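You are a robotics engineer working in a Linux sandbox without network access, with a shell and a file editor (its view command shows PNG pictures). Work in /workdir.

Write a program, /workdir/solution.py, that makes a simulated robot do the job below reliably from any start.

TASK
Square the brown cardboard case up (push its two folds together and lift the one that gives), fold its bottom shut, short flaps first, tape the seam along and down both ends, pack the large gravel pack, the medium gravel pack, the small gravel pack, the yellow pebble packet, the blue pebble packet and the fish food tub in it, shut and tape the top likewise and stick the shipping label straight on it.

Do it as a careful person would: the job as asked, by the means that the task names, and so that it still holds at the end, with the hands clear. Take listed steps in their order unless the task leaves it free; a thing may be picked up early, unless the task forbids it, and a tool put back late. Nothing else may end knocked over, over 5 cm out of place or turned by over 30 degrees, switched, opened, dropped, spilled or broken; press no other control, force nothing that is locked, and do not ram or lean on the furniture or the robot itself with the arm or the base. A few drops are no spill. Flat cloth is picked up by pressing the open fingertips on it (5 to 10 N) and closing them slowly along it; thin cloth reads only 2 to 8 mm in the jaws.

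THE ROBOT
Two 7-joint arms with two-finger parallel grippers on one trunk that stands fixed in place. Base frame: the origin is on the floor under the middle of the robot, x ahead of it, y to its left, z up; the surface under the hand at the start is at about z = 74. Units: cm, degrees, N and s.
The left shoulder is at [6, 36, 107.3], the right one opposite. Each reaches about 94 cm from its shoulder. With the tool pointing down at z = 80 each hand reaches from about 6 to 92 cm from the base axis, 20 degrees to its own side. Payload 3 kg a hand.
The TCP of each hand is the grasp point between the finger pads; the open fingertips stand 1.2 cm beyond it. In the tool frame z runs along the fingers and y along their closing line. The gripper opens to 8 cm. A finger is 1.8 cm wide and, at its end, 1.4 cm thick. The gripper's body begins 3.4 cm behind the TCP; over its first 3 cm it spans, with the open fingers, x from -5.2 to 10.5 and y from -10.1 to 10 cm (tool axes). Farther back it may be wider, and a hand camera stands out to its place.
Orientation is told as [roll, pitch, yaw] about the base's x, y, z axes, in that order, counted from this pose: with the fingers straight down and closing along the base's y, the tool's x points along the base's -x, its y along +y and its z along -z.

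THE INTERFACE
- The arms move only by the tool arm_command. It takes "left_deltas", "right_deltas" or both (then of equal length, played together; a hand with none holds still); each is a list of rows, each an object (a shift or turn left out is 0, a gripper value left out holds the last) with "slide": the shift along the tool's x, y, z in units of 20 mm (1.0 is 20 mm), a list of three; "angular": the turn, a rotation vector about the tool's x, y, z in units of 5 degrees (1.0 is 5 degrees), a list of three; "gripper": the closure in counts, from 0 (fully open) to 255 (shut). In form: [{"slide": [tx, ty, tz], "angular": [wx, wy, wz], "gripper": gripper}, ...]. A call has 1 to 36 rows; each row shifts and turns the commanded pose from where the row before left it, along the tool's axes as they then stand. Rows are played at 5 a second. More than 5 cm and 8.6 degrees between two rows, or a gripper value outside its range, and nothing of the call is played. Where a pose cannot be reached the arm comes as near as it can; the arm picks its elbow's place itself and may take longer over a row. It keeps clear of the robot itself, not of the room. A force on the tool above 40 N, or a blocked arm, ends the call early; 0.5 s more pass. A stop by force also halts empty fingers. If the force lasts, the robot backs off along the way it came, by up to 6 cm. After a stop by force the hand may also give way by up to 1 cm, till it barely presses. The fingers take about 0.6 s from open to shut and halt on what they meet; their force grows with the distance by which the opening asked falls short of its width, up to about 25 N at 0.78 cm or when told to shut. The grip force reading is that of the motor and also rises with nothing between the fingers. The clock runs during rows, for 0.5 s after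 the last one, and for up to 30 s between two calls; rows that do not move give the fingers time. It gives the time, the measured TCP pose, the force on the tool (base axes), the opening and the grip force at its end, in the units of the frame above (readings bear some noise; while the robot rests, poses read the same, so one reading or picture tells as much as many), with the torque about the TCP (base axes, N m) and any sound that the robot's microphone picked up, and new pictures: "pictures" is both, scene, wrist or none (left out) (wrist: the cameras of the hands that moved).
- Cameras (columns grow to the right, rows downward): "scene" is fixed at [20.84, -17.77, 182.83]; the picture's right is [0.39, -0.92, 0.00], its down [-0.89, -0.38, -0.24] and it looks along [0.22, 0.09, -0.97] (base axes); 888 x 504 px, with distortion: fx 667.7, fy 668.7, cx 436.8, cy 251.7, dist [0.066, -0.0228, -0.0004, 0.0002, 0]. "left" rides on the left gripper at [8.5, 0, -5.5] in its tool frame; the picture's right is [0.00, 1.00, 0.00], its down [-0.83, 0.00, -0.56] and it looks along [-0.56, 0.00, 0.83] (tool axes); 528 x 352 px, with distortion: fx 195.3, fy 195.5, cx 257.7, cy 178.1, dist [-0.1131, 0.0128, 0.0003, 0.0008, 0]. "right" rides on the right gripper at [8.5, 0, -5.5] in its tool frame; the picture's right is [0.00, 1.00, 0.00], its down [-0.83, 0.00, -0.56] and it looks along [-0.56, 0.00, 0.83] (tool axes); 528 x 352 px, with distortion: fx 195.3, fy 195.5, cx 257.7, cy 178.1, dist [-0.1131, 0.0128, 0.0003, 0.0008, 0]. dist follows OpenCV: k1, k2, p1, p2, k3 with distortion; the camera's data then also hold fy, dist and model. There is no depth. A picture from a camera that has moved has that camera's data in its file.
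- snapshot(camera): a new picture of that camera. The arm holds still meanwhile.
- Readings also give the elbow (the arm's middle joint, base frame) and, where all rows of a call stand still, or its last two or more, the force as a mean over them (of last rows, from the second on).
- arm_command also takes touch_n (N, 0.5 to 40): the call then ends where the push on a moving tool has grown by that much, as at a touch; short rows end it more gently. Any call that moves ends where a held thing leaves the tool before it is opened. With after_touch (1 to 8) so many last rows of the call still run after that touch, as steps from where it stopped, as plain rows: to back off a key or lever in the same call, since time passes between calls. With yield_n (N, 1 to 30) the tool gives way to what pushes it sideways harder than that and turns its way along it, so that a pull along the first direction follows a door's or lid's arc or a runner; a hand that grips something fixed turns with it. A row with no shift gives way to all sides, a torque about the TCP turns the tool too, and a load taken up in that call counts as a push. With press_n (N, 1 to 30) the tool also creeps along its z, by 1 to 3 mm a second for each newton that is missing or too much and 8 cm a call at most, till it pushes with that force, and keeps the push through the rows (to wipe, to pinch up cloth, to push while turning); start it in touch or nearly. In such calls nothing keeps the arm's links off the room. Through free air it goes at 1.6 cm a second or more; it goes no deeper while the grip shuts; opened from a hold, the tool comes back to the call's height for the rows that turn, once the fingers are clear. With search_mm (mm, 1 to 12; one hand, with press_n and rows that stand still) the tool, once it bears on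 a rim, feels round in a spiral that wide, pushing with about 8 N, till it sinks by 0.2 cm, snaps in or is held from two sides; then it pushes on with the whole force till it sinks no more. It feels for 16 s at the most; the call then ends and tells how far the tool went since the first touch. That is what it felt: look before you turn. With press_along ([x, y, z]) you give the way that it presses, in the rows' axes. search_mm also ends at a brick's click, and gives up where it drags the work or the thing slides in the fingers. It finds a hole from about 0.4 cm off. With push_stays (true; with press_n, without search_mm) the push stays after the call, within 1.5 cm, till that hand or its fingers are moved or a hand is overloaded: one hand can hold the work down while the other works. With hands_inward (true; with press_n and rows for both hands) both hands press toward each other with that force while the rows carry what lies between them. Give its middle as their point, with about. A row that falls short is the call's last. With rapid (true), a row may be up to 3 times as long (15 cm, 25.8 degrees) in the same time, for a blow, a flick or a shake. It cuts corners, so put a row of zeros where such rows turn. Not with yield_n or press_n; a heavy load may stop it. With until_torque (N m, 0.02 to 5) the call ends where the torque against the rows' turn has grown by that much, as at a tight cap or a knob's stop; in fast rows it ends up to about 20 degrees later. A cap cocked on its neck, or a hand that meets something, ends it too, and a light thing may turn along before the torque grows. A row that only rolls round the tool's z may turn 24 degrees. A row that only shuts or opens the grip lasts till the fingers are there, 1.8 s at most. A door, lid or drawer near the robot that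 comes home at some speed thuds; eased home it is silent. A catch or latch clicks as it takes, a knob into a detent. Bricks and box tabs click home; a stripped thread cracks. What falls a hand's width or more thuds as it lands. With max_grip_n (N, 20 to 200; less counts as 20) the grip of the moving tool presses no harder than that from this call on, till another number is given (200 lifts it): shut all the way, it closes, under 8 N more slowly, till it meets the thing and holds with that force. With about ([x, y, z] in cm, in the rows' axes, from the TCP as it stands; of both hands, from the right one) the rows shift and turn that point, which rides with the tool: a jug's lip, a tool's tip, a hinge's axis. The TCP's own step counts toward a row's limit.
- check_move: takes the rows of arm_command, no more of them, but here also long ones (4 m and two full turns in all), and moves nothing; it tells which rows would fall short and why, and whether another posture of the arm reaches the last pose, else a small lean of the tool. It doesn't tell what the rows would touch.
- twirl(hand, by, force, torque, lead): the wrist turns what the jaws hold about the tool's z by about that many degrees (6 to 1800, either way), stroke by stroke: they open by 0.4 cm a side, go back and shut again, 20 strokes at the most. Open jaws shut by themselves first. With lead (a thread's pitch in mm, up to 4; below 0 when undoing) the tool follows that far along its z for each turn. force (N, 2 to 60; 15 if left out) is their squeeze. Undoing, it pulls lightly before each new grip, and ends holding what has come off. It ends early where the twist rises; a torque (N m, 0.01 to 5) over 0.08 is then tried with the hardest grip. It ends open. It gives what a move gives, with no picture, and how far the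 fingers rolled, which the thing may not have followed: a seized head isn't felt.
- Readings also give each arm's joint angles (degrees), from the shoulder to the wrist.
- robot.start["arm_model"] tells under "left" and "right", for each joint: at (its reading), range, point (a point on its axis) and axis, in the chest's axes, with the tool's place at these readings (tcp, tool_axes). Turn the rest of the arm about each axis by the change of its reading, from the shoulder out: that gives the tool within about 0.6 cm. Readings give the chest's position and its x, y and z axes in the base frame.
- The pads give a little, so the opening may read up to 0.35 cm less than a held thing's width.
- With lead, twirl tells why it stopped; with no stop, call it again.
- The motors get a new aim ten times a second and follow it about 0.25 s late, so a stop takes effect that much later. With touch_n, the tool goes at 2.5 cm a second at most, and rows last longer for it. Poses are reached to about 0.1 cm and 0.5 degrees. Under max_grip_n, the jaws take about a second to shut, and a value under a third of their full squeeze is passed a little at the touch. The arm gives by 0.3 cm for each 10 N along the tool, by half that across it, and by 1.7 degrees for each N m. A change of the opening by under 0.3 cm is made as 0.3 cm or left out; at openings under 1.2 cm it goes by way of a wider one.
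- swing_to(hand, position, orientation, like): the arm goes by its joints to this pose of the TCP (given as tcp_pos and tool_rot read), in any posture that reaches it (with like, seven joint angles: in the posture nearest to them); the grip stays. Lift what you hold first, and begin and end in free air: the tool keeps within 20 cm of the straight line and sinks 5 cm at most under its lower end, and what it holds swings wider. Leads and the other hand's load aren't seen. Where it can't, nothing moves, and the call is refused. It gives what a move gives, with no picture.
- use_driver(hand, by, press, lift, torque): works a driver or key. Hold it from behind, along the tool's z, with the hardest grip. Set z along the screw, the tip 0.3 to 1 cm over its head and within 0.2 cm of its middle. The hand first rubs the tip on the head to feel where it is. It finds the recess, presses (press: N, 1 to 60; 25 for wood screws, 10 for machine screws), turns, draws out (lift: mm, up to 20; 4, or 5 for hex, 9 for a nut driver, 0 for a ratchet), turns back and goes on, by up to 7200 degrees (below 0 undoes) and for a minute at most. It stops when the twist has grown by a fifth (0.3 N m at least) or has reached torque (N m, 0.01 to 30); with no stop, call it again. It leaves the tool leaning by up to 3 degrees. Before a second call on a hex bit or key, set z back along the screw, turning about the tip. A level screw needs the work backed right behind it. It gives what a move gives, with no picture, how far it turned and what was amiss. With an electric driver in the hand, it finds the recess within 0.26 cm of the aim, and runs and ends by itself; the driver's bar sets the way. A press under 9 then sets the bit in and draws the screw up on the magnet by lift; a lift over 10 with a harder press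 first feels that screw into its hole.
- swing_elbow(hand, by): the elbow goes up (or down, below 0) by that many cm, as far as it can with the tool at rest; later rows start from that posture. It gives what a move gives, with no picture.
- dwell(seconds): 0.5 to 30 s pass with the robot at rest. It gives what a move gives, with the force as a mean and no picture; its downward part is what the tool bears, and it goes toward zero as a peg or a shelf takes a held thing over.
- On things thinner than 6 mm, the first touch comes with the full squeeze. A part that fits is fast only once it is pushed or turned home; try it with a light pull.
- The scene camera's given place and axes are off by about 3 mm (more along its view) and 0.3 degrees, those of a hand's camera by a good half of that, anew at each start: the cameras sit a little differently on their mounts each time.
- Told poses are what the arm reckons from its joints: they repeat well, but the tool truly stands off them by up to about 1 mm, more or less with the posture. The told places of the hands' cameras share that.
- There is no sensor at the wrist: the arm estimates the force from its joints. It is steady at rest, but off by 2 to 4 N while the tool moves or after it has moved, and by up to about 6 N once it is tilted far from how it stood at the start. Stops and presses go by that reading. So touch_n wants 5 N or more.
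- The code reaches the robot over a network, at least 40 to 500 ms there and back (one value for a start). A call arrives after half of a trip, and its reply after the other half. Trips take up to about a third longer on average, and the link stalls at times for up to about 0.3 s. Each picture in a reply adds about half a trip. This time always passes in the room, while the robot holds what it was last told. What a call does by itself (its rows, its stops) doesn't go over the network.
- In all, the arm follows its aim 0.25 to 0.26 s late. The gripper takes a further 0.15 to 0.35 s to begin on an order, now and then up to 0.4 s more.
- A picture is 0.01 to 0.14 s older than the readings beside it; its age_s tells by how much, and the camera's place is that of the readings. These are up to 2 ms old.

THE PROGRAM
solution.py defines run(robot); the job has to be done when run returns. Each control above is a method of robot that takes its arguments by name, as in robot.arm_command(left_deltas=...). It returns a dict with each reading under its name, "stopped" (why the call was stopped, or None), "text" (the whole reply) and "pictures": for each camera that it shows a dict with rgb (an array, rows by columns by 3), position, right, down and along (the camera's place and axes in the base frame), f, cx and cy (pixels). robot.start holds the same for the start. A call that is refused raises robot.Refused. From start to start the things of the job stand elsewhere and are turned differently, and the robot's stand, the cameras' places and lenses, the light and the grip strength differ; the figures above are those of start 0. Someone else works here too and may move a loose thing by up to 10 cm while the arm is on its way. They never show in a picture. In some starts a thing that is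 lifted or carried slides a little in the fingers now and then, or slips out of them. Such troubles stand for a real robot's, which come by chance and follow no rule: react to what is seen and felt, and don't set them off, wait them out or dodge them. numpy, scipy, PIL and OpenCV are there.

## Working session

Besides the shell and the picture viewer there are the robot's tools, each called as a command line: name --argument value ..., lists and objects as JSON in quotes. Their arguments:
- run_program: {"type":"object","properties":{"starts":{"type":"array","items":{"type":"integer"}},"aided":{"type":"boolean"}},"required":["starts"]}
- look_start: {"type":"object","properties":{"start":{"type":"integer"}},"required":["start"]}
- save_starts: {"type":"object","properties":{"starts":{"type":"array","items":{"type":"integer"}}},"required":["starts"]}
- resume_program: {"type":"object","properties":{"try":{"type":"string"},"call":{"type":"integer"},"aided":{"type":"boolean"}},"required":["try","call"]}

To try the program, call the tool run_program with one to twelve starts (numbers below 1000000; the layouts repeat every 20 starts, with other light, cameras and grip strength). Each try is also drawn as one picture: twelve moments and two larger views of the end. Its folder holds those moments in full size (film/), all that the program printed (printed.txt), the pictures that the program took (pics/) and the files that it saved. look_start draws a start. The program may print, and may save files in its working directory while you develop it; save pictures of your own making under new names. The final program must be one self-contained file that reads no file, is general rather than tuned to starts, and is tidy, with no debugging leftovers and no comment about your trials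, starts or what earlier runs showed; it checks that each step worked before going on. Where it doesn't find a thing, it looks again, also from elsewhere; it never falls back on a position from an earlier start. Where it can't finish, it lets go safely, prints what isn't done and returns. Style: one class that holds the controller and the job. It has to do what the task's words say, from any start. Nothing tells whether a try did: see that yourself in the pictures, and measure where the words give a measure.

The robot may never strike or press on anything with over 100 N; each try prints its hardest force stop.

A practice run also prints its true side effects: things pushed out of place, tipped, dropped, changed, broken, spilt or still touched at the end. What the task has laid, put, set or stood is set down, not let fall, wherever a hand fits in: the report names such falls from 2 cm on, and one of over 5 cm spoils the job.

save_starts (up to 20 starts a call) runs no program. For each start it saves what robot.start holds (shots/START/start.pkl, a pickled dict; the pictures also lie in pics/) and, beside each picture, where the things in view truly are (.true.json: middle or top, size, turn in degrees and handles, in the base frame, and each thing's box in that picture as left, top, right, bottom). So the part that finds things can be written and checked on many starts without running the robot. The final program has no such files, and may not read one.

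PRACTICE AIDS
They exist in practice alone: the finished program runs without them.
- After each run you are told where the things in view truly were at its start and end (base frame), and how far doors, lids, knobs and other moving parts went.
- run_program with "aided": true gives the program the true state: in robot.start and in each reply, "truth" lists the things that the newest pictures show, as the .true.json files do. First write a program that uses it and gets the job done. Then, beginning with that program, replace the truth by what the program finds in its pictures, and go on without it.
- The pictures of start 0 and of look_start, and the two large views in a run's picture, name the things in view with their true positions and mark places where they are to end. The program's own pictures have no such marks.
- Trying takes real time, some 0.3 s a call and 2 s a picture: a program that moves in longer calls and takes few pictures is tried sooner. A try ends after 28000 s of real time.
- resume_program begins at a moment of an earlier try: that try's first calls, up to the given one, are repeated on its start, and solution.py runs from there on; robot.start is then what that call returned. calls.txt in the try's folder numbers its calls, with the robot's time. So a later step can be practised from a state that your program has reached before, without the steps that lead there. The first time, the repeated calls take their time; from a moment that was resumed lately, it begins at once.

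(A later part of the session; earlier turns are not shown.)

```bash
cd /workdir && cat src/d_square.py src/f_flaps.py src/g_tape.py
```

```text
    # ---- squaring the case ----

    def drag_flat(self, fold, by):
        """Slide the flat case to its right with the left fingertips."""
        def tips(y, z):
            return tool_at(fold, (0, y, z + TIP), rz(-90) @ DOWN)

        self.go('left', tips(-12, 12), tips(-12, 2.2), grip=OPEN)
        if not self.go('left', tips(-12, -0.3), touch_n=6, step=0.3):
            raise Trouble('the flat case was not felt')
        z = local(fold, self.aim['left'][0])[2] - TIP - 0.25
        self.go('left', tips(-12, z), tips(-12 - by, z), step=0.6)
        self.go('left', tips(-12 - by, z + 1), tips(-12 - by, 12), step=2)

    def square_up(self, fold, goal, hold=16):
        """Push the folds together and lift the right one, while the hands slide the case from
        fold to goal (both are sites of the left fold's middle). Then bend the walls past square,
        so that they spring back to square."""
        def vee(site, y, z, lean=8.0):
            return tool_at(site, (0, y, z), rx(lean) @ DOWN, (0, -4, TIP))

        def stop(site, y, z=0.2, lean=0.0):
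            return tool_at(site, (0, y, z), rx(-lean) @ rz(-90) @ DOWN, (-0.9, 0, TIP))

        def pinch(left, right, z):
            return stop(fold, left), vee(fold, right, z)

        self.both((stop(fold, 0.7, 12), vee(fold, -41.2, 12)), (stop(fold, 0.7, 5), vee(fold, -41.2, 5)), grip=OPEN)
        self.confirm('flat case', ('left', 'right'), card, lambda p: placed(p, FLAT), fold)
        if self.both(pinch(0.7, -41.2, 0.32), step=0.5, touch_n=12):
            raise Trouble('the fingers did not get down beside the folds')
        if not self.go('right', vee(fold, -36.5, 0.32), touch_n=8, step=0.3):
            raise Trouble('the folds of the case were not felt')
        left = 0.1
        right = local(fold, self.aim['right'][0] + self.aim['right'][1] @ vec(0, -4, TIP))[1] + 0.4
        self.both(pinch(left, right, 0.32), pinch(left, right, 3), step=0.4)
        for _ in range(12):
            if self.squeeze() > 25:
                break
            left, right = left - 0.2, right + 0.1
            self.both(pinch(left, right, 3), step=0.1)
        preload = right - (left - 24 - 16 * cos(11))

        def site(t):
            rise = min(1.0, (cos(11) - cos(t)) / (cos(11) - cos(70)))
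            early = ramp(t, 14, 42)
            x, y = world(fold, (0, left, 0))[:2]
            return x + (goal[0] - x) * early, y + (goal[1] - y) * rise, fold[2] + (goal[2] - fold[2]) * early

        def at_foot(where, t):
            lean = 22 * ramp(t, 42, 70)
            return stop(where, 0, 0.2 + 0.25 * ramp(t, 25, 45) + 1.8 * sin(lean), lean)

        def on_wall(t, off=0.0):
            z = 3 + 0.7 * ramp(t, 45, 90)
            return stop(goal, off - (z - 0.5) / tan(t), z + off, 39 * ramp(t, 45, 90))

        def lifter(t, press=0.0, where=goal):
            lean = 8 + 7 * ramp(t, 15, 40)
            depth = 0.55 + (8 * sin(lean) - 0.8) * ramp(t, 10, 40)
            y = -24 - 16 * cos(t) + preload * (1 - ramp(t, 11, 34)) - 0.15 * ramp(t, 60, 80)
            y += depth * (tan(lean) * ramp(t, 11, 20) if t < 90 - lean else cos(t) / sin(t))
            return vee(where, y, 0.3 + 16 * sin(t) - depth - press, lean)

        for angles in ((14, 17, 20), (23, 26, 29, 32, 35, 38, 42), (46, 50, 55, 60), (65, 70)):
            self.both(*[(at_foot(site(t), t), lifter(t, 0, site(t))) for t in angles], step=0.5, turn=2)
        self.wait(2)
        # Let the walls back down and set the left fingers higher, where they can follow the wall.
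        self.both(*[(at_foot(goal, t), lifter(t)) for t in (65, 60, 55, 50, 45, 40)], step=0.7, turn=3)
        self.go('left', stop(goal, 0.8, 1.5), stop(goal, 0.5, 4), on_wall(40, 0.7), on_wall(40), step=0.7)
        for angles in ((45, 50, 55, 60), (65, 70, 75), (80, 85, 89)):
            self.both(*[(on_wall(t), lifter(t)) for t in angles], step=0.5, turn=2)
        # The right hand now presses the case to the table, so that the left one can leave.
        self.go('right', lifter(90, 0.7), step=0.2)
        self.go('left', moved(on_wall(89), 0, 0.6, 0), step=0.15)
        self.go('left', moved(on_wall(89), 0, 3, 0.5), stop(goal, 7, 9, 39), stop(goal, 16, 24), step=2)
        for angles in ((95, 100), (105, 110, 115, 120), (125, 129, 133)):
            self.go('right', *[lifter(t, 0.8 - 0.75 * ramp(t, 92, 112)) for t in angles], step=0.7)
        self.wait(hold)
        self.go('right', *[lifter(t, -0.4) for t in (125, 120, 115, 110, 105, 100, 95, 90, 85)], step=0.7)
        self.go('right', moved(self.aim['right'], 0, -1, 1.5), moved(self.aim['right'], 0, -3, 8), step=1.5)

    # ---- turning the case over ----

    def roll(self, start, low, goal, high, spot, slant=55, tilt=45):
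        """Pinch the case between both hands by its end walls and give it a quarter turn about
        its length, top away from the robot. low and high are the heights of the walls' middle
        before and after, and spot is where the fingers bear, (x, z) from that middle."""
        def hands(site, height, turned, gap):
            middle = vec(0, 0, height) + ry(turned) @ vec(spot[0], 0, spot[1])
            return [tool_at(site, middle + vec(0, s * (HALF_LENGTH + gap), 0),
                            ry(turned - tilt) @ rx(-s * slant) @ DOWN, (0, -1.3 * s, TIP)) for _, s in SIDES]

        self.both(hands(start, low + 14, 0, 5), hands(start, low + 2, 0, 2.5), hands(start, low, 0, 1.2), grip=SHUT)
        if not self.both(hands(start, low, 0, -1.5), touch_n=6, step=0.2):
            raise Trouble('the ends of the case were not felt')
        (left, _), (right, _) = hands(start, low, 0, 0)
        gap = (np.linalg.norm(self.aim['left'][0] - self.aim['right'][0]) - np.linalg.norm(left - right)) / 2 - 0.6
        self.both(hands(start, low, 0, gap), step=0.2)
        aloft = 16.8
        self.both(hands(start, low + 2, 0, gap), hands(start, aloft, 0, gap), hands(goal, aloft, 0, gap), step=1.5, turn=4)
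        self.both(*[hands(goal, aloft, a, gap) for a in range(6, 91, 6)])
        self.both(hands(goal, high + 0.7, 90, gap), step=1.5)
        self.both(hands(goal, high - 0.2, 90, gap), step=0.3)
        self.both(hands(goal, high, 90, 0.7), step=0.3)
        self.both(hands(goal, high + 2, 90, 2), hands(goal, high + 16, 90, 6), step=3)

    # ---- folding the flaps ----

    def fold_short_flaps(self, site, top, most=155, hold=20):
        """Bend both short flaps far into the case, so that they spring back to about level."""
        def hands(angle, reach, away=0.0):
            return [tool_at(site, (0, s * (12 - reach * sin(angle) + 0.15 * cos(angle) + away),
                                   top - 0.45 + reach * cos(angle) + 0.15 * sin(angle)),
                            rx(-s * 15) @ DOWN, (0, -s * (5.4 - 1.4 * ramp(angle, 80, 100)), TIP))
                    for _, s in SIDES]

        self.both(hands(0, 14, 3), hands(0, 5.5, 2.5), grip=OPEN)
        for angles in (range(0, 61, 10), (70, 80, 90), (100, 110, 120, 130), (138, (138 + most) / 2, most)):
            self.both(*[hands(a, 5.5 - 2 * ramp(a, 20, 90)) for a in angles], step=0.7)
        self.wait(hold)
        self.both(*[hands(a, 3.5) for a in (130, 110, 90, 70)], step=0.7)
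        self.both([moved(self.aim[hand], 0, 3 * s, 12) for hand, s in SIDES], step=2)

    def reach_across(self, poses):
        """Get ready for the left hand at the near flap and the right at the far one, elbow out of the way."""
        self.go('left', moved(poses[0], 0, 22, 4), grip=OPEN)
        self.swing('right', moved(poses[1], 0, -12, 0), [-62, 60, 100, 98, -53, 102, -140])

    def fold_long_flaps(self, site, top, hold=8):
        """Lay both long flaps down, the near one with the left hand and the far one with the right."""
        def hands(angle, reach, away=0.0):
            lean = 10 + 25 * ramp(angle, 0, 60)
            return [tool_at(site, (-s * (8.15 - reach * sin(angle) + 0.15 * cos(angle) + away), 4 * s,
                                   top - 0.15 + reach * cos(angle) + 0.15 * sin(angle)),
                            ry(-s * lean) @ rz(90 - 90 * s) @ DOWN, (1.8 * ramp(angle, 50, 60) - 0.9, 0, TIP))
                    for _, s in SIDES]

        self.reach_across(hands(0, 16, 3))
        self.both(hands(0, 16, 3), hands(0, 6, 2), grip=OPEN)
        for angles in ((0, 10, 20), (30, 40, 50, 60), (70, 80, 85, 90, 93)):
            self.both(*[hands(a, 6 - 1.5 * ramp(a, 20, 90)) for a in angles], step=0.7)
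        self.wait(hold)
        self.both(*[hands(a, 4.5) for a in (75, 60, 45, 30)], step=0.7)
        self.both([moved(self.aim[hand], -2.5 * s, 0, 8) for hand, s in SIDES], step=2)


    def flare_flaps(self, site, top, most=100, hold=6):
        """Bend all four top flaps outward, so that a hand can work in the case."""
        def short(angle, reach, back=0.0):
            return [tool_at(site, (0, s * (11.85 + reach * sin(angle) - back),
                                   top - 0.45 + reach * cos(angle) + 0.15 * sin(angle)),
                            rx(-s * 10) @ DOWN, (0, -s * 4, TIP)) for _, s in SIDES]

        def long(angle, reach, back=0.0):
            return [tool_at(site, (-s * (8 + reach * sin(angle) - back), 4 * s,
                                   top - 0.15 + reach * cos(angle) + 0.15 * sin(angle)),
                            ry(-s * (20 - 20 * ramp(angle, 20, 70))) @ rz(90 - 90 * s) @ DOWN, (0.9, 0, TIP))
                    for _, s in SIDES]

        for hands in (short, long):
            if hands is long:
                self.reach_across(hands(0, 14, 1.5))
            self.both(hands(0, 14, 1.5), hands(0, 6, 1.5), grip=OPEN, step=2)
            for angles in ((0, 15, 30), (45, 60, 75), (90, most)):
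                self.both(*[hands(a, 6 - 1.5 * ramp(a, 20, 90)) for a in angles], step=0.7)
            self.wait(hold)
            self.both(*[hands(a, 4.5) for a in (85, 70, 55, 40)], step=0.7)
            self.both([moved(self.aim[hand], 0, 0, 10) for hand, _ in SIDES], step=2)

    def shut_top(self, site, top):
        """Shut the top of the full case. The short flaps cannot be creased flat over the goods, so
        one hand or the other always holds them down. It ends with the left hand on both long flaps."""
        def arc(hinge, level, angle, reach):
            """Where a fingertip bears on a flap from outside: distance from the middle, and height."""
            if angle < 0:
                return hinge + 0.15 - 8 * sin(angle), level + 8 * cos(angle) - 2
            reach = 6 + (reach - 6) * ramp(angle, 20, 90)
            return hinge - reach * sin(angle) + 0.15 * cos(angle), level + reach * cos(angle) + 0.15 * sin(angle)

        def right_short(angle):
            y, z = arc(12, top - 0.45, angle, 3.5)
            return tool_at(site, (6.3, -y, z), rx(20) @ rz(180) @ DOWN, (0, 1.4 * ramp(angle, 80, 100) - 5.4, TIP))

        def left_short(angle):
            y, z = arc(12, top - 0.45, angle, 8)
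            return tool_at(site, (-5.5, y, z), DOWN, (0, 4, TIP))

        def far(angle):
            x, z = arc(8.15, top - 0.15, angle, 4.5)
            return tool_at(site, (x, -7.5, z), ry(10 + 25 * ramp(angle, 0, 60)) @ rz(180) @ DOWN,
                           (1.8 * ramp(angle, 50, 60) - 0.9, 0, TIP))

        def near(angle):
            x, z = arc(8.15, top - 0.15, angle, 4.15)
            return tool_at(site, (-x, 8, z), rx(-20) @ rz(-90) @ DOWN, (0.9, -4, TIP))

        def sweep(hand, pose, outward, last):
            start = pose(-66)
            wide = start[0] + rz(site[2]) @ vec(*outward, 0), start[1]
            self.go(hand, moved(wide, 0, 0, 10), wide, step=2)
            for angles in ((-66, -55, -45, -30, -15), (0, 15, 30, 45, 60), (70, 80, 85, last)):
                self.go(hand, *[pose(a) for a in angles], step=0.7)

        self.swing('right', moved(right_short(-66), 0, 0, 20), [-62, 60, 100, 98, -53, 102, -140])
        self.grip('right', OPEN)
        sweep('right', right_short, (0, -1), 100)
        self.go('left', moved(left_short(-66), 0, 0, 20), grip=OPEN)
        sweep('left', left_short, (0, 1), 90)
        self.shift('left', 0, 0, -1.5, step=0.5)
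        self.go('right', moved(right_short(90), 0, -1, 2), moved(right_short(90), 0, -10, 14), step=2)
        self.go('right', moved(far(-66), 0, -12, 12), grip=SHUT)
        self.shift('left', 0, 0, 0.9, step=0.5)
        sweep('right', far, (1, 0), 91)
        self.go('left', moved(left_short(90), 0, 0, 5), moved(left_short(90), -8, 16, 14), step=2)
        self.swing('left', moved(near(-66), 0, 6, 12), [-45, 15, 0, 100, 0, 60, 45])
        sweep('left', near, (-1, 0), 90)
        self.shift('left', 0, 0, -0.5, step=0.2)
        self.go('right', moved(far(90), 1, 0, 3), moved(far(90), 3, -14, 14), step=2)

    # ---- taping ----

    @staticmethod
    def on_handle(gun, back=0.0, up=0.0):
        """The grasp of the lying tape gun, slanted so that the handle's end bears on the hand."""
        return tool_at(gun, (-3.2, -1.7, 2.9 + up), ry(-21) @ DOWN, (0, 0, back))

    def topple_gun(self, stance):
        """Tip the tape gun over by its roll: onto its right side, unless that takes it far from its place."""
        roll = stance[0]
        along = local(self.gun, gun_at(self.gun, stance)[0][1].mean(axis=0))[0]
        way = sin(roll) if sin(roll) * local(self.gun, (*self.gun_place[:2], TABLE))[1] > -8 else -sin(roll)

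        def tips(across, z):
            return tool_at(self.gun, (along, across * way, z), rz(90 * way) @ DOWN, (-0.9, 0, TIP))

        self.swing('right', tips(-6, 20))
        self.go('right', tips(-6, 7.3), tips(-3.6, 7.3), grip=SHUT, step=1.5)
        self.go('right', tips(2.6, 10.8), step=0.5)
        self.go('right', tips(2.6, 20), step=2)

    def relay_gun(self, roll):
        """Lift the tape gun by the end of its handle until it hangs, and lay it in its place, right side up."""
        def hand(site, roll, rise, lean=0.0, lift=0.0):
            return tool_at(site, (15 - 28 * cos(rise), -1.7 * cos(roll), 2.9 + 27 * sin(rise) + lift),
                           ry(-lean) @ rz(roll) @ DOWN)

        gun, place = self.gun, self.gun_place
        self.swing('right', hand(gun, roll, 0, lift=12))
        self.go('right', hand(gun, roll, 0, lift=4), grip=closure(6))
        self.go('right', hand(gun, roll, 0), step=0.5, touch_n=12)
        self.grip('right', SHUT)
        if not self.holds_gun():
            raise Trouble('the tape gun is not in the fingers')
        self.go('right', *[hand(gun, roll, rise) for rise in (15, 30, 45, 60)], hand(gun, roll, 60, lift=7), step=2)
        over = hand(place, 0, 60, lift=9)[0]
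        yaws = np.linspace(wrap(gun[2] + roll + 25) - 25, place[2], 4)
        self.go('right', *[(over, rz(yaw) @ DOWN) for yaw in yaws], hand(place, 0, 70, 45, 6), step=2, turn=6)
        self.go('right', *[hand(place, 0, rise, 0.65 * rise) for rise in (70, 60, 45, 30, 15, 5)], step=1.5)
        self.go('right', hand(place, 0, 0, lift=-0.3), step=0.5, touch_n=10)
        self.grip('right', closure(5))
        self.go('right', hand(place, 0, 0, lift=14), step=2)
        self.gun = place

    def ready_gun(self):
        """Find the tape gun and see to it that it lies as it should."""
        for _ in range(4):
            stance = self.find_gun()
            roll = stance[0]
            self.gun_place = self.gun_place or tuple(self.gun)
            if abs(roll) == 90:
                self.topple_gun(stance)
            elif roll or abs(wrap(self.gun[2] - self.gun_place[2])) > 45:
                self.relay_gun(roll)
            else:
                return
        raise Trouble('the tape gun does not lie as it should')

    def take_gun(self):
        gun = self.gun
        self.swing('right', self.on_handle(gun, 12, 14), [-35, 0, 0, 125, 0, 55, -45])
        self.go('right', self.on_handle(gun, 12), self.on_handle(gun, 4), grip=OPEN)
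        self.confirm('tape gun', ('right',), vivid, lambda p: placed(p, GUN), gun)
        if self.go('right', self.on_handle(gun), step=0.5, touch_n=12):
            raise Trouble('the fingers met the tape gun too early')
        self.grip('right', SHUT)
        if not self.holds_gun():
            raise Trouble('the tape gun is not in the fingers')
        self.go('right', self.on_handle(gun, up=3), step=0.7)
        self.go('right', self.on_handle(gun, up=24), step=2)

    def check_gun(self):
        sag = gun_sag(self.look('right')[0], self.pose('right'))
        if sag is None or abs(sag) > 1.3:
            raise Trouble('the tape gun does not sit right in the fingers')
        self.sag = sag

    def return_gun(self):
        place = self.gun_place
        self.go('right', self.on_handle(place, up=24), self.on_handle(place, up=10), step=2, turn=5)
        sag = gun_sag(self.look('right')[0], self.pose('right'))
        self.go('right', self.on_handle(place, up=2 + (8 if sag is None else max(sag, 0))), step=1)
        self.go('right', self.on_handle(place, up=-0.3), step=0.4, touch_n=8)
        self.grip('right', closure(4))
        self.go('right', self.on_handle(place, 6), step=1.5, grip=OPEN)
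        self.go('right', self.on_handle(place, 12, 14))
        self.gun = place

    def on_seam(self, z):
        """The left hand with one finger over each long flap."""
        return tool_at(self.site, (0, 8, z), rx(-20) @ rz(-90) @ DOWN, (0.9, 0, TIP))

    def over_seam(self, top):
        self.swing('left', self.on_seam(top + 14), [-45, 15, 0, 100, 0, 60, 45])

    def hold_seam(self, top):
        self.over_seam(top)
        self.go('left', self.on_seam(top + 7), grip=OPEN)
        self.go('left', self.on_seam(top + 0.1), step=0.7)
        self.go('left', self.on_seam(top - 0.5), step=0.2)

    def roller(self, top, y, z, slope):
        """The right hand with the gun's roller at y along the seam and z over it, the handle at this slope."""
        gun = np.column_stack([(0, cos(slope), -sin(slope)), (0, sin(slope), cos(slope)), (1, 0, 0)])
        return tool_at(self.site, vec(0, y, top + z + 0.25) + gun @ vec(-17.3, 3.35, self.sag - 0.7), gun @ ry(-21) @ DOWN)

    def bear_on(self, pose, first, last, step):
        """Go on from pose(first) in small steps until the tape is heard to take. Returns where that was,
        or first if it never did."""
        before = self.rips
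        for value in np.arange(first, last, step):
            self.go('right', pose(value), step=0.4, turn=2)
            if self.rips > before:
                return value
        return first

    def tack(self, top):
        """Join the long flaps with a short piece of tape, so that the left hand can let go of them."""
        roller = functools.partial(self.roller, top)
        self.go('right', roller(-16, 6, 55), step=3, turn=6)
        self.check_gun()
        self.go('right', roller(-2, 6, 55), roller(-2, 2.5, 55), step=2)
        before = self.rips
        z = self.bear_on(lambda z: roller(-2, z, 55), 1.1, -0.3, -0.2)
        self.bear_on(lambda z: roller(-6, z, 55), z - 0.15, -0.5, -0.2)
        self.go('right', roller(-6, 11, 55), step=1)
        self.go('right', roller(-14, 7, 55), step=2)
        if self.rips < before + 2:
            raise Trouble('the tape did not take')
        self.shift('left', 0, 0, 8, step=2)

    def run_tape(self, top):
        """Run a strip up the left end, along the seam and down the right end, while the left hand steadies the case."""
        roller, end = functools.partial(self.roller, top), HALF_LENGTH

        def on_edge(z):
            return tool_at(self.site, (-6.3, 8, top + z), rz(-30) @ ry(-55) @ DOWN, (0.9, 0, TIP))

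        def corner(angle, radius, slope):
            return roller(end - 0.3 + radius * cos(angle), radius * sin(angle) - 0.3, slope)

        self.go('right', roller(-14, 7, 55), step=3, turn=6)
        self.check_gun()
        self.go('left', on_edge(8), on_edge(1), step=2, grip=SHUT)
        self.go('left', on_edge(-0.9), step=0.2)
        self.go('right', roller(10, 6, 70), roller(15, 2, 82), roller(15, -5, 83), step=2, turn=5)
        y = self.bear_on(lambda y: roller(y, -5, 83), end, end - 1, -0.4)
        y = self.bear_on(lambda y: roller(y, -3, 79), y, end - 1, -0.4)
        self.go('right', roller(y, -1, 68), step=0.4, turn=2)
        self.go('right', corner(0, 0.7, 62), corner(30, 1, 58), corner(60, 1, 55), corner(90, 0.9, 55), step=0.3, turn=3)
        z = 0.7
        for y in (7, 3, -1, -5, -9):
            z = self.bear_on(lambda z: roller(y, z, 50), z, -0.3, -0.2)
        self.go('right', roller(-12, z, 50), step=1)
        self.go('right', roller(-end - 1, 1, 40), roller(-end - 2, 0, 25), roller(-end - 2, -1, 12), step=0.7, turn=5)
        y = -end - 1.3
        for z in (-1.2, -3.2, -5):
            y = self.bear_on(lambda y: roller(y, z, 12), y, 0.6 - end, 0.15)
        self.go('right', roller(-end - 3, -5, 20), roller(-17, 3, 45), roller(-17, 8, 55), step=1)
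        self.go('left', on_edge(10), step=2)

    def holds_gun(self):
        return 1.7 < self.width('right') < 2.7

    def use_gun(self, top, works):
        """Do the works with the tape gun and lay it back. If it shifts in the fingers or leaves them, take it anew."""
        def use():
            self.take_gun()
            while works:
                works[0](top)
                works.pop(0)
            self.return_gun()

        def recover():
            self.shift('left', 0, 0, 1, step=0.3)
            self.adopt('left')
            if self.tack in works:
                self.go('left', self.on_seam(top - 0.5), step=0.2)
            else:
                self.shift('left', 0, 0, 8, step=2)
            self.let_go_right()
            self.ready_gun()

        self.ready_gun()
        self.retry(use, 7, recover)

    def let_go_right(self):
        if self.holds_gun():
            self.shift('right', 0, 0, max(0.0, self.ALOFT - self.aim['right'][0][2]), step=1.5)
            self.return_gun()
        else:
            self.back_out('right')

    def seal(self, top, shut, state):
        """Tape the end that is up. shut() closes its flaps and leaves the left hand on them."""
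        bare = 2 * HALF_LENGTH
        for _ in range(3):
            if bare > HALF_LENGTH:
                shut()
                self.use_gun(top, [self.tack, self.run_tape])
            else:
                self.over_seam(top)
                self.use_gun(top, [self.run_tape])
            bare, legs = tape_lengths(self.find_case(**state), self.site, top)
            print('Tape: %.1f cm of the seam are bare, and it runs %.1f and %.1f cm down the ends.' % (bare, *legs))
            if bare <= 1.5 and min(legs) >= 5:
                return
        raise Trouble('the tape does not cover the seam and both ends')
```

```bash
cd /workdir && cat src/h_pack.py src/i_label.py src/j_job.py src/dev.py src/xall.py
```

```text
    # ---- packing ----

    @staticmethod
    def on_goods(name, site, above=0.0):
        """The grasp of one of the goods: by its sides, near its top and clear of the tray's rim."""
        size, _, pitch = GOODS[name][:3]
        site = site[0], site[1], wrap(site[2] - 70, 180) + 70 if size[0] > size[1] else 45
        z = max(TRAY_FLOOR + size[2] - 0.5, 2.7 + 0.9 * sin(pitch))
        return tool_at(site, (0, 0, z + above), ry(-pitch) @ rz(180) @ DOWN)

    def find_goods(self, name):
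        """Bring the open hand over one of the goods, looking again from there and, if it is gone, all round."""
        case = placed(self.site, case_shape(**self.case))
        rest = list(GOODS)[list(GOODS).index(name):]
        lookouts = [(self.edge + 16, y) for y in (18, 0, -16)]
        for _ in range(8):
            before = self.goods.pop(name, None)
            if before is not None:
                self.go('left', self.on_goods(name, before, 22), self.on_goods(name, before, 14), grip=OPEN, step=3)
            elif lookouts:
                self.shift('left', 0, 0, TABLE + 34 - self.aim['left'][0][2])
                self.go('left', (vec(*lookouts.pop(0), TABLE + 34), ry(-15) @ rz(180) @ DOWN), grip=OPEN)
            else:
                break
            found = self.spot_goods(self.look('left')[0], rest, case)
            self.goods.update(found)
            if name in found and before is not None and np.linalg.norm(found[name][:2] - before[:2]) < 2.5:
                return
        raise Trouble('the %s was not found' % name)

    def pick(self, name):
        site, (size, colour) = self.goods[name], GOODS[name][:2]
        self.go('left', self.on_goods(name, site, 4), grip=closure(size[1] + 1.8), step=2)
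        view, = self.look('left')
        weights, shape = np.float32(np.where(view['seen'], colour(view['tone']), np.nan)), goods_shape(size)
        found, quality = climb(lambda p: contrast(view, weights, placed(p, shape)[0]), site, (0.5, 0.5, 6), (4, 4))
        self.same_place(name, site, found, quality > 0.12)
        if self.go('left', self.on_goods(name, site), step=0.5, touch_n=10):
            raise Trouble('the fingers came down on something')
        if not size[2] - 0.6 < self.grip('left', SHUT) < size[1] + 0.4:
            raise Trouble('the %s is not in the fingers' % name)
        self.held = name
        self.go('left', self.on_goods(name, site, 3), step=1)
        self.go('left', self.on_goods(name, site, 20), step=3)

    def place(self, name):
        """Set the held thing down in the case. To reach the ends the hand tilts its fingers outward."""
        size, _, pitch, roll, spot = GOODS[name]

        def inside(z):
            return tool_at(self.site, (spot[0], spot[1], z), rx(roll) @ ry(-pitch) @ rz(180) @ DOWN)

        self.go('left', inside(25), step=3, turn=6)
        self.go('left', inside(spot[2] + 4), step=2.5)
        self.go('left', inside(spot[2]), step=0.4, touch_n=12)
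        self.held = None
        self.grip('left', closure(size[1] + 0.9))
        p, rot = self.aim['left']
        self.go('left', (p - 2.5 * rot[:, 2], rot), step=0.8)
        self.go('left', inside(25), step=3)

    def let_go_left(self):
        """Open the left hand. If it holds one of the goods, set that back first."""
        if self.held and 2 < self.width('left') < GOODS[self.held][0][1] + 0.4:
            site = self.goods[self.held]
            self.shift('left', 0, 0, max(0.0, TABLE + 25 - self.aim['left'][0][2]), step=2)
            self.go('left', self.on_goods(self.held, site, 20), self.on_goods(self.held, site, 4), step=3)
            self.go('left', self.on_goods(self.held, site), step=0.4, touch_n=12)
        self.held = None
        self.back_out('left')

    def pack(self, name):
        def once():
            self.find_goods(name)
            self.pick(name)
            self.place(name)

        self.retry(once, 5, self.let_go_left)
        del self.goods[name]

    # ---- labelling ----

    @staticmethod
    def at_label(label, along, up):
        """The slanted hand, placed from the free end of the label on its feeder."""
        return tool_at(label, (along - LABEL[0] / 2, 0, FEEDER_TOP + up), ry(-45) @ rz(-90) @ DOWN)

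    def take_label(self, label):
        """Pinch the end of the label that overhangs its feeder, and peel the label off."""
        def pinch(along, up):
            return self.at_label(label, along, up)

        self.go('right', pinch(-3, 1.9), grip=closure(4))
        self.confirm('label', ('right',), dark, feeder_at, label)
        if self.go('right', pinch(1.5, 1.9), step=0.5, touch_n=12):
            raise Trouble('the fingers met the label feeder')
        self.grip('right', SHUT)
        self.go('right', pinch(1.9, 3), pinch(2.5, 5), pinch(2.5, 9), pinch(-4, 14), step=0.8)

    def lay_label(self, site, top):
        """Lay the label on the near half of the top, free end first, and press it on."""
        def lay(y, z, slope):
            return tool_at(site, (-4.15, y, top + z), rx(90 - slope) @ DOWN)

        def dab(y, z):
            return tool_at(site, (-4.15, y, top + z + TIP), rz(90) @ DOWN)

        self.go('right', lay(-1.5, 16, 45), lay(-1.5, 9, 45), step=2.5)
        self.go('right', lay(-1.5, 7, 45), lay(-2.1, 6, 48), lay(-2.7, 4.5, 53), lay(-3.1, 3.3, 60), step=0.5, turn=3)
        self.go('right', lay(-3.1, 2, 60), step=0.1, touch_n=6)
        z = local(site, self.aim['right'][0])[2] - top
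        for opening in (1, 2, 4):
            self.go('right', lay(-3.1, z + opening / 4, 60), grip=closure(opening))
        self.go('right', lay(-7, z + 2.2, 60), step=0.4)
        self.go('right', lay(-8, z + 6, 60), dab(4, 6), grip=closure(2.5), step=2)
        for y in (4, 2, 0, -2, -4):
            self.go('right', dab(y, 1), step=1)
            self.go('right', dab(y, -0.3), step=0.25)
            self.go('right', dab(y, 1), step=0.5)
        self.go('right', dab(-4, 14))

    def check_label(self):
        """The label must lie on the near half of the top, along the seam."""
        views = self.find_case()
        top = placed(self.site, [block((-8, 8), (-12, 12), (HEIGHT,))])
        evidence = [(view, weights * outline(view, top)) for view, weights in weigh(views, white)]
        guess = *world(self.site, (-4.15, 0, 0))[:2], self.site[2] + 90
        found, quality = fit(evidence, lambda p: placed(p, label_shape(HEIGHT)), guess, (1, 1, 4), (3, 5))
        skew = wrap(found[2] - guess[2], 180)
        print('Label: it lies %.0f degrees off the line of the seam.' % abs(skew))
        self.lab = found, quality
        if quality < 0.3 or abs(skew) > 8:
            raise Trouble('the label is not seen straight on the top')

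    # ---- the job ----

    def tray_edge(self):
        """How far to the right the tray may reach."""
        return min(placed(site, goods_shape(GOODS[name][0]))[0][:, 1].min() for name, site in self.goods.items()) - 2.2

    def bench_place(self):
        """Where both hands reach all of the case, clear of the tray and the label feeder."""
        x = np.clip(self.edge + 19, 46, 52.8)
        return x, min(-21, self.tray_edge() - 25, self.label[1] + 24 if self.label[0] < x + 22 else 0), 0

    def do_square(self):
        def once():
            self.find_flat()
            gap = self.tray_edge() - max(world(self.site, (x, 0, 0))[1] for x in (-6, 6))
            if gap < 2.5:
                self.drag_flat(self.site, 3.5 - gap)
                self.find_flat()
            goal = np.clip(self.edge + 19.5, 43, 55), min(self.site[1] - 10, -14), 0
            self.square_up(self.site, goal)
            self.site = goal[0], goal[1] - 12, 0

        self.survey()
        self.bench = self.bench_place()
        self.retry(once, 4, lambda: self.back_out('left', 'right'))
        self.find_case(turns=1)

    def turn_to(self, turns):
        while self.case['turns'] != turns:
            now = self.case['turns']
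            spot, slant, tilt = {1: ((0, 4), 55, 30 + 15 * ramp(self.site[0], 43, 50)),
                                 2: ((-4, 1), 55, 45), 3: ((-3.5, 5.2), 48, 45)}[now]
            self.roll(self.site, MIDDLE[now], self.bench, MIDDLE[(now + 1) % 4], spot, slant, tilt)
            self.site = self.bench
            self.find_case(turns=(now + 1) % 4)

    def do_bottom(self):
        top = MIDDLE[2] + 5.15
        self.turn_to(2)
        self.fold_short_flaps(self.site, top)
        self.fold_long_flaps(self.site, top)
        self.shift('left', -3, 25, 6)
        self.find_case(bottom=(90, 53))
        self.seal(top, lambda: self.hold_seam(top), {'bottom': (90, 90)})

    def do_pack(self):
        self.turn_to(0)
        self.flare_flaps(self.site, HEIGHT)
        self.shift('left', -3, 25, 6)
        self.find_case(top=(-57, -57))
        self.swing('right', moved(self.HOME['right'], -4, -14, 0))
        self.swing('left', (vec(self.edge + 18, self.site[1] + 38, 105), rz(180) @ DOWN), [-10, 10, 0, 120, 0, 60, -150])
        for name in GOODS:
            self.pack(name)
        self.find_case()

    def do_top(self):
        self.seal(HEIGHT, lambda: self.shut_top(self.site, HEIGHT), {'top': (90, 90)})

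    def do_label(self):
        def take():
            self.find_label()
            self.swing('right', self.at_label(self.label, -4, 15), [-34, 26, 35, 123, 40, -13, 38])
            self.take_label(self.label)

        self.home('left')
        self.retry(take, 3, lambda: self.back_out('right'))
        self.lay_label(self.site, HEIGHT)
        self.check_label()

    def stand_clear(self):
        """Put down what the hands hold and take them away."""
        for step in (self.let_go_right, self.let_go_left, lambda: self.home('left'), lambda: self.home('right')):
            with contextlib.suppress(Trouble):
                step()

    def work(self):
        steps = [('squaring the case', self.do_square), ('shutting and taping the bottom', self.do_bottom),
                 ('packing the goods', self.do_pack), ('shutting and taping the top', self.do_top),
                 ('sticking on the label', self.do_label)]
        try:
            while steps:
                steps[0][1]()
                steps.pop(0)
            print('The case is packed, taped and labelled.')
        except Trouble as trouble:
            print('Stopped, as %s. Not done: %s.' % (trouble, ', '.join(name for name, _ in steps)))
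        self.stand_clear()

import sys, pickle, os, builtins
_log = open('log.txt', 'w')
def print(*a): builtins.print(*a, file=_log, flush=True)
np.set_printoptions(precision=2, suppress=True, linewidth=200)
def short(n):
    for a, b in (('brown cardboard case ', ''), ('brown cardboard ', ''), (' flap', ''), ('bottom', 'B'), ('top', 'T'), (' wall', 'W'), ('front', 'f'), ('back', 'b'), ('left', 'l'), ('right', 'r'), (' gravel pack', ''), (' pebble packet', ''), ('fish food ', ''), ('blue tape ', ''), ('shipping ', ''), ('order ', ''), (' ', '')): n = n.replace(a, b)
    return n
def f1(v): return '(' + ' '.join('%.1f' % x for x in v) + ')'
def f0(v): return '(' + ' '.join('%.0f' % (x + 0.0) for x in v).replace('-0', '0') + ')'
class Dev(Packer):
    verbose = False
    fmt = '%s=%.0f'
    show = ()
    def T(self, o=None): return {short(t['name']): t for t in (o or self.reply).get('truth') or []}
    def state(self, T):
        s = ' '.join(self.fmt % (k, t['now']) for k, t in sorted(T.items()) if 'now' in t and abs(t['now']) > 0.6 and not (k == 'bW' and ('lW' in T or 'rW' in T)) and not (k == 'rW' and 'lW' in T))
        if 'gun' in T and 1.5 < self.width('right') < 3:
            p, R = self.pose('right'); s += ' gun' + f1(ry(-21) @ DOWN @ R.T @ (vec(*T['gun']['centre']) - p)) + 't%s' % T['gun'].get('tilt')
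        for k in self.show:
            if k in T: s += ' %s%s y%.0f t%s' % (k, f1(T[k].get('centre') or T[k]['top']), T[k]['yaw'], T[k].get('tilt'))
        return s
    def where(self):
        f = sys._getframe(2)
        while f.f_code.co_name in ('go', 'both', 'shift', 'move', 'grip', 'swing', 'wait'): f = f.f_back
        return '%s:%d' % (f.f_code.co_name[:9], f.f_lineno)
    def note(self, hands, extra=''):
        if not self.verbose or self.where() == getattr(self, 'quiet', None): return
        o = self.reply
        heard = [l for l in o['text'].split('\n') if l.startswith('heard')]
        print(self.where(), *['%s%s F%s' % (h[0].upper(), f1(o[h + '_tcp_pos']), f0(o[h + '_contact_force'])) + (' w%.2f' % o[h + '_width'] if 0.05 < o[h + '_width'] < 7.9 else '') for h in hands], self.state(self.T()), extra, *heard)
    def move(self, ways, *a, **k):
        try: r = super().move(ways, *a, **k)
        except Trouble as e:
            v, self.verbose = self.verbose, True
            self.note(('left', 'right'), 'c%d TROUBLE ' % self.robot.n + str(e)[:150]); self.verbose = v
            print('    q', f0(self.reply['left_joint angles']), f0(self.reply['right_joint angles']), [l[:200] for l in self.reply['text'].split('\n') if l.startswith(('note', 'short', 'the'))])
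            raise
        self.note(ways, 'touch' if r else ''); return r
    def grip(self, hand, *a, **k):
        r = super().grip(hand, *a, **k); self.note((hand,)); return r
    nlook = 0
    KEEP = ('table', 'edge', 'site', 'gun', 'label', 'bench', 'gun_place', 'case', 'goods', 'sag', 'shear')
    def save(self): pickle.dump({k: getattr(self, k) for k in self.KEEP}, open('s%04d.pkl' % self.robot.n, 'wb'))
    def restore(self, run, call):
        import glob
        f = max(f for f in glob.glob('/workdir/runs/%s/s[0-9]*.pkl' % run) if int(f[-8:-4]) <= call)
        self.__dict__.update(pickle.load(open(f, 'rb'))); self.robot.n = call
        for h in ('left', 'right'): self.adopt(h)
    def find_case(self, **k):
        r = super().find_case(**k); self.save(); return r
    def find_gun(self):
        r = super().find_gun(); self.save(); return r
    def pack(self, name):
        self.save(); super().pack(name); self.save()
    def picture(self, hand):
        self.shot = self.robot.snapshot(camera=hand); return self.shot['pictures'][hand]
    def look(self, *hands):
        views = []; self.seenT = {}
        for hand in hands:
            v = super().look(hand)[0]; views.append(v); self.seenT.update(self.T(self.shot)); self.nlook += 1
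            f = sys._getframe(1); f = f.f_back.f_back if f.f_code.co_name == 'find' else f.f_back if f.f_code.co_name == 'confirm' else f
            pickle.dump(dict(pic=self.shot['pictures'][hand], pose=self.pose(hand), width=self.width(hand), table=self.table[hand], truth=self.T(self.shot), hand=hand, site=self.site, case=dict(self.case), gun=self.gun, label=self.label, edge=self.edge), open('v%02d_%s_%s.pkl' % (self.nlook, f.f_code.co_name, hand), 'wb'))
        return views
    def true_site(self, what):
        T = self.seenT
        try:
            if what == 'flat case': return self.true_flat(T)
            if what == 'tape gun': return (*T['gun']['centre'][:2], T['gun']['yaw'])
            if what == 'label': return (*T['label']['centre'][:2], T['label']['yaw'] + 90)
            if what == 'case':
                l, r = vec(*T['lW']['centre']), vec(*T['rW']['centre']); d = l - r
                return (*((l + r) / 2)[:2], math.degrees(math.atan2(-d[0], d[1])))
            t = T[short(what)]; return (*t['centre'][:2], t['yaw'])
        except KeyError: return (np.nan,) * 3
    def err(self, what, site):
        e = vec(*site) - self.true_site(what); e[2] = wrap(e[2], 180); return f1(e)
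    def find(self, what, hands, colour, shapes, guess, stand, least=0.45, band=4):
        site, name, views = super().find(what, hands, colour, shapes, guess, stand, least, band)
        print('c%d %s%s %s err%s q%.2f' % (self.robot.n, what, f1(site), name or '', self.err(what, site[:3]), match(weigh(views, colour), shapes[name](site), band)), self.state(self.seenT) if what == 'case' else '')
        return site, name, views
    def same_place(self, what, site, found, seen):
        q = sys._getframe(1).f_locals['quality']; d = np.linalg.norm(found[:2] - site[:2])
        self.conf = getattr(self, 'conf', '') + ' %s %.1f/%.2f' % (short(what)[:4], d, q)
        if not seen or d > 1.0: print('c%d confirm' % self.robot.n, what, f1(found - site), 'q%.2f' % q, 'err', self.err(what, site))
        Packer.same_place(what, site, found, seen)
    def survey(self):
        super().survey(); self.bench = self.bench_place(); self.save(); l = self.true_site('label')
        print('survey edge %.1f (%.1f)' % (self.edge, l[0] - 37.7), 'flat', self.err('flat case', self.site), 'gun', self.err('tape gun', self.gun), 'label', self.err('label', self.label), *[self.err(n, s) for n, s in self.goods.items()], 'bench', f1(self.bench_place()))
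    def find_goods(self, name):
        super().find_goods(name); self.said = '%s err%s' % (short(name), self.err(name, self.goods[name]))
    def place(self, name):
        super().place(name); t = self.T().get(short(name))
        print('c%d' % self.robot.n, self.said, t and 'in%s t%s' % (f1(local(self.site, t['centre'])), t['tilt']))
    def check_gun(self):
        try: super().check_gun()
        except Trouble: print('   slid', self.state(self.seenT)); raise
    def truth(self, name=None, cams=('scene', 'left', 'right')):
        T = {}; ims = []
        for c in cams:
            o = self.robot.snapshot(camera=c); p = o['pictures'][c]; T.update(self.T(o))
            ims.append(cv2.resize(p['rgb'], (620, 352), interpolation=cv2.INTER_AREA) if c == 'scene' else p['rgb'])
            if name: pickle.dump((p, o.get('truth')), open(name + '_' + c + '.pkl', 'wb'))
        if name: cv2.imwrite(name + '.png', np.hstack(ims)[:, :, ::-1])
        print('  truth', name, 't=%.0f' % self.reply['clock'], self.state(T))
        return T
    def true_flat(self, T):
        t = T['inside']; yaw = wrap(t['yaw'] + 90); c = vec(*t['top'][:2], 0) + rz(yaw) @ vec(4.5, 12, 0)
        return c[0], c[1], yaw
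class Count:
    def __init__(self, robot): self.r, self.n, self.start, self.Refused = robot, 0, robot.start, robot.Refused
    def __getattr__(self, name):
        def call(**k):
            self.n += 1; return getattr(self.r, name)(**k)
        return call
def run(robot):
    b = Dev(Count(robot))
    try:
        try: main(b)
        finally: print('confirm', getattr(b, 'conf', ''))
    except Trouble as e:
        import traceback; print('ABORT', e, [f.name + ':%d' % f.lineno for f in traceback.extract_tb(e.__traceback__)[2:-2]]); b.truth('abort')
    except Exception:
        import traceback; print(traceback.format_exc()[-900:])
def camframe(target, eye, up=(0, 0, 1)):
    al = unit(vec(*target) - vec(*eye)); right = unit(np.cross(al, up)); down = np.cross(al, right)
    Ct = np.column_stack([[0, 1, 0], [-0.83, 0, -0.56], [-0.56, 0, 0.83]]); u, _, vt = np.linalg.svd(Ct)
    R = np.column_stack([right, down, al]) @ (u @ vt).T
    return vec(*eye) - R @ vec(8.5, 0, -5.5), R
def mk(site, top):
    def roller(y, z, slope):
        gun = np.column_stack([(0, cos(slope), -sin(slope)), (0, sin(slope), cos(slope)), (1, 0, 0)])
        return tool_at(site, vec(0, y, top + z + 0.25) + gun @ vec(-18.9, 3.35, 0), gun @ ry(-21) @ DOWN)
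    return roller
def wallpic(b, hand, site, top, name, side=1):
    p = b.robot.snapshot(camera=hand)['pictures'][hand]
    A, B = np.meshgrid(np.arange(-9, 9, .05), np.arange(2, -11, -.05))
    X = np.stack([A, np.full_like(A, side * 12.3), B + top], -1) @ rz(site[2]).T + vec(site[0], site[1], TABLE)
    C = np.column_stack([p['right'], p['down'], p['along']]); Y = (X.reshape(-1, 3) - p['position']) @ C
    uv = cv2.projectPoints(Y, np.zeros(3), np.zeros(3), np.array([[p['f'], 0, p['cx']], [0, p['fy'], p['cy']], [0, 0, 1.]]), np.array(p['dist']))[0].reshape(A.shape + (2,)).astype(np.float32)
    im = cv2.remap(p['rgb'], uv[..., 0], uv[..., 1], cv2.INTER_CUBIC)[:, :, ::-1].copy()
    for k in range(0, 11): cv2.line(im, (0, 40 + 20 * k), (12, 40 + 20 * k), (0, 255, 0), 1)
    cv2.imwrite(name + '.png', im)
def walls(b, site, top, name):
    for hand, s in SIDES:
        b.swing(hand, tool_at(site, (0, s * 20, top + 5), rz(-90 * s) @ DOWN)); b.grip(hand, OPEN)
        wallpic(b, hand, site, top, name + hand, s)
def inside(b, *cams):
    T = b.truth(None, cams or ('scene', 'right', 'left'))
    if 'lW' in T and 'rW' in T:
        l, r = vec(*T['lW']['centre']), vec(*T['rW']['centre']); d = l - r
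        return (*((l + r) / 2)[:2], math.degrees(math.atan2(-d[0], d[1])))
    t = T['inside']; return (*t['top'][:2], wrap(t['yaw'] + 90))
def finish(b):
    T = b.truth('end'); t = T.get('label'); site = b.true_site('case') if 0 else b.site
    print('label', t and (f1(local(site, t['centre'])), round(t['yaw'] - site[2]), t['tilt']), 'seen', f1(local(site, (*b.lab[0][:2], 0))), 'q%.2f' % b.lab[1])
def main(b):
    b.do_square(); b.do_bottom(); b.do_pack(); b.truth('packed'); b.do_top(); b.do_label(); b.stand_clear(); finish(b)
```

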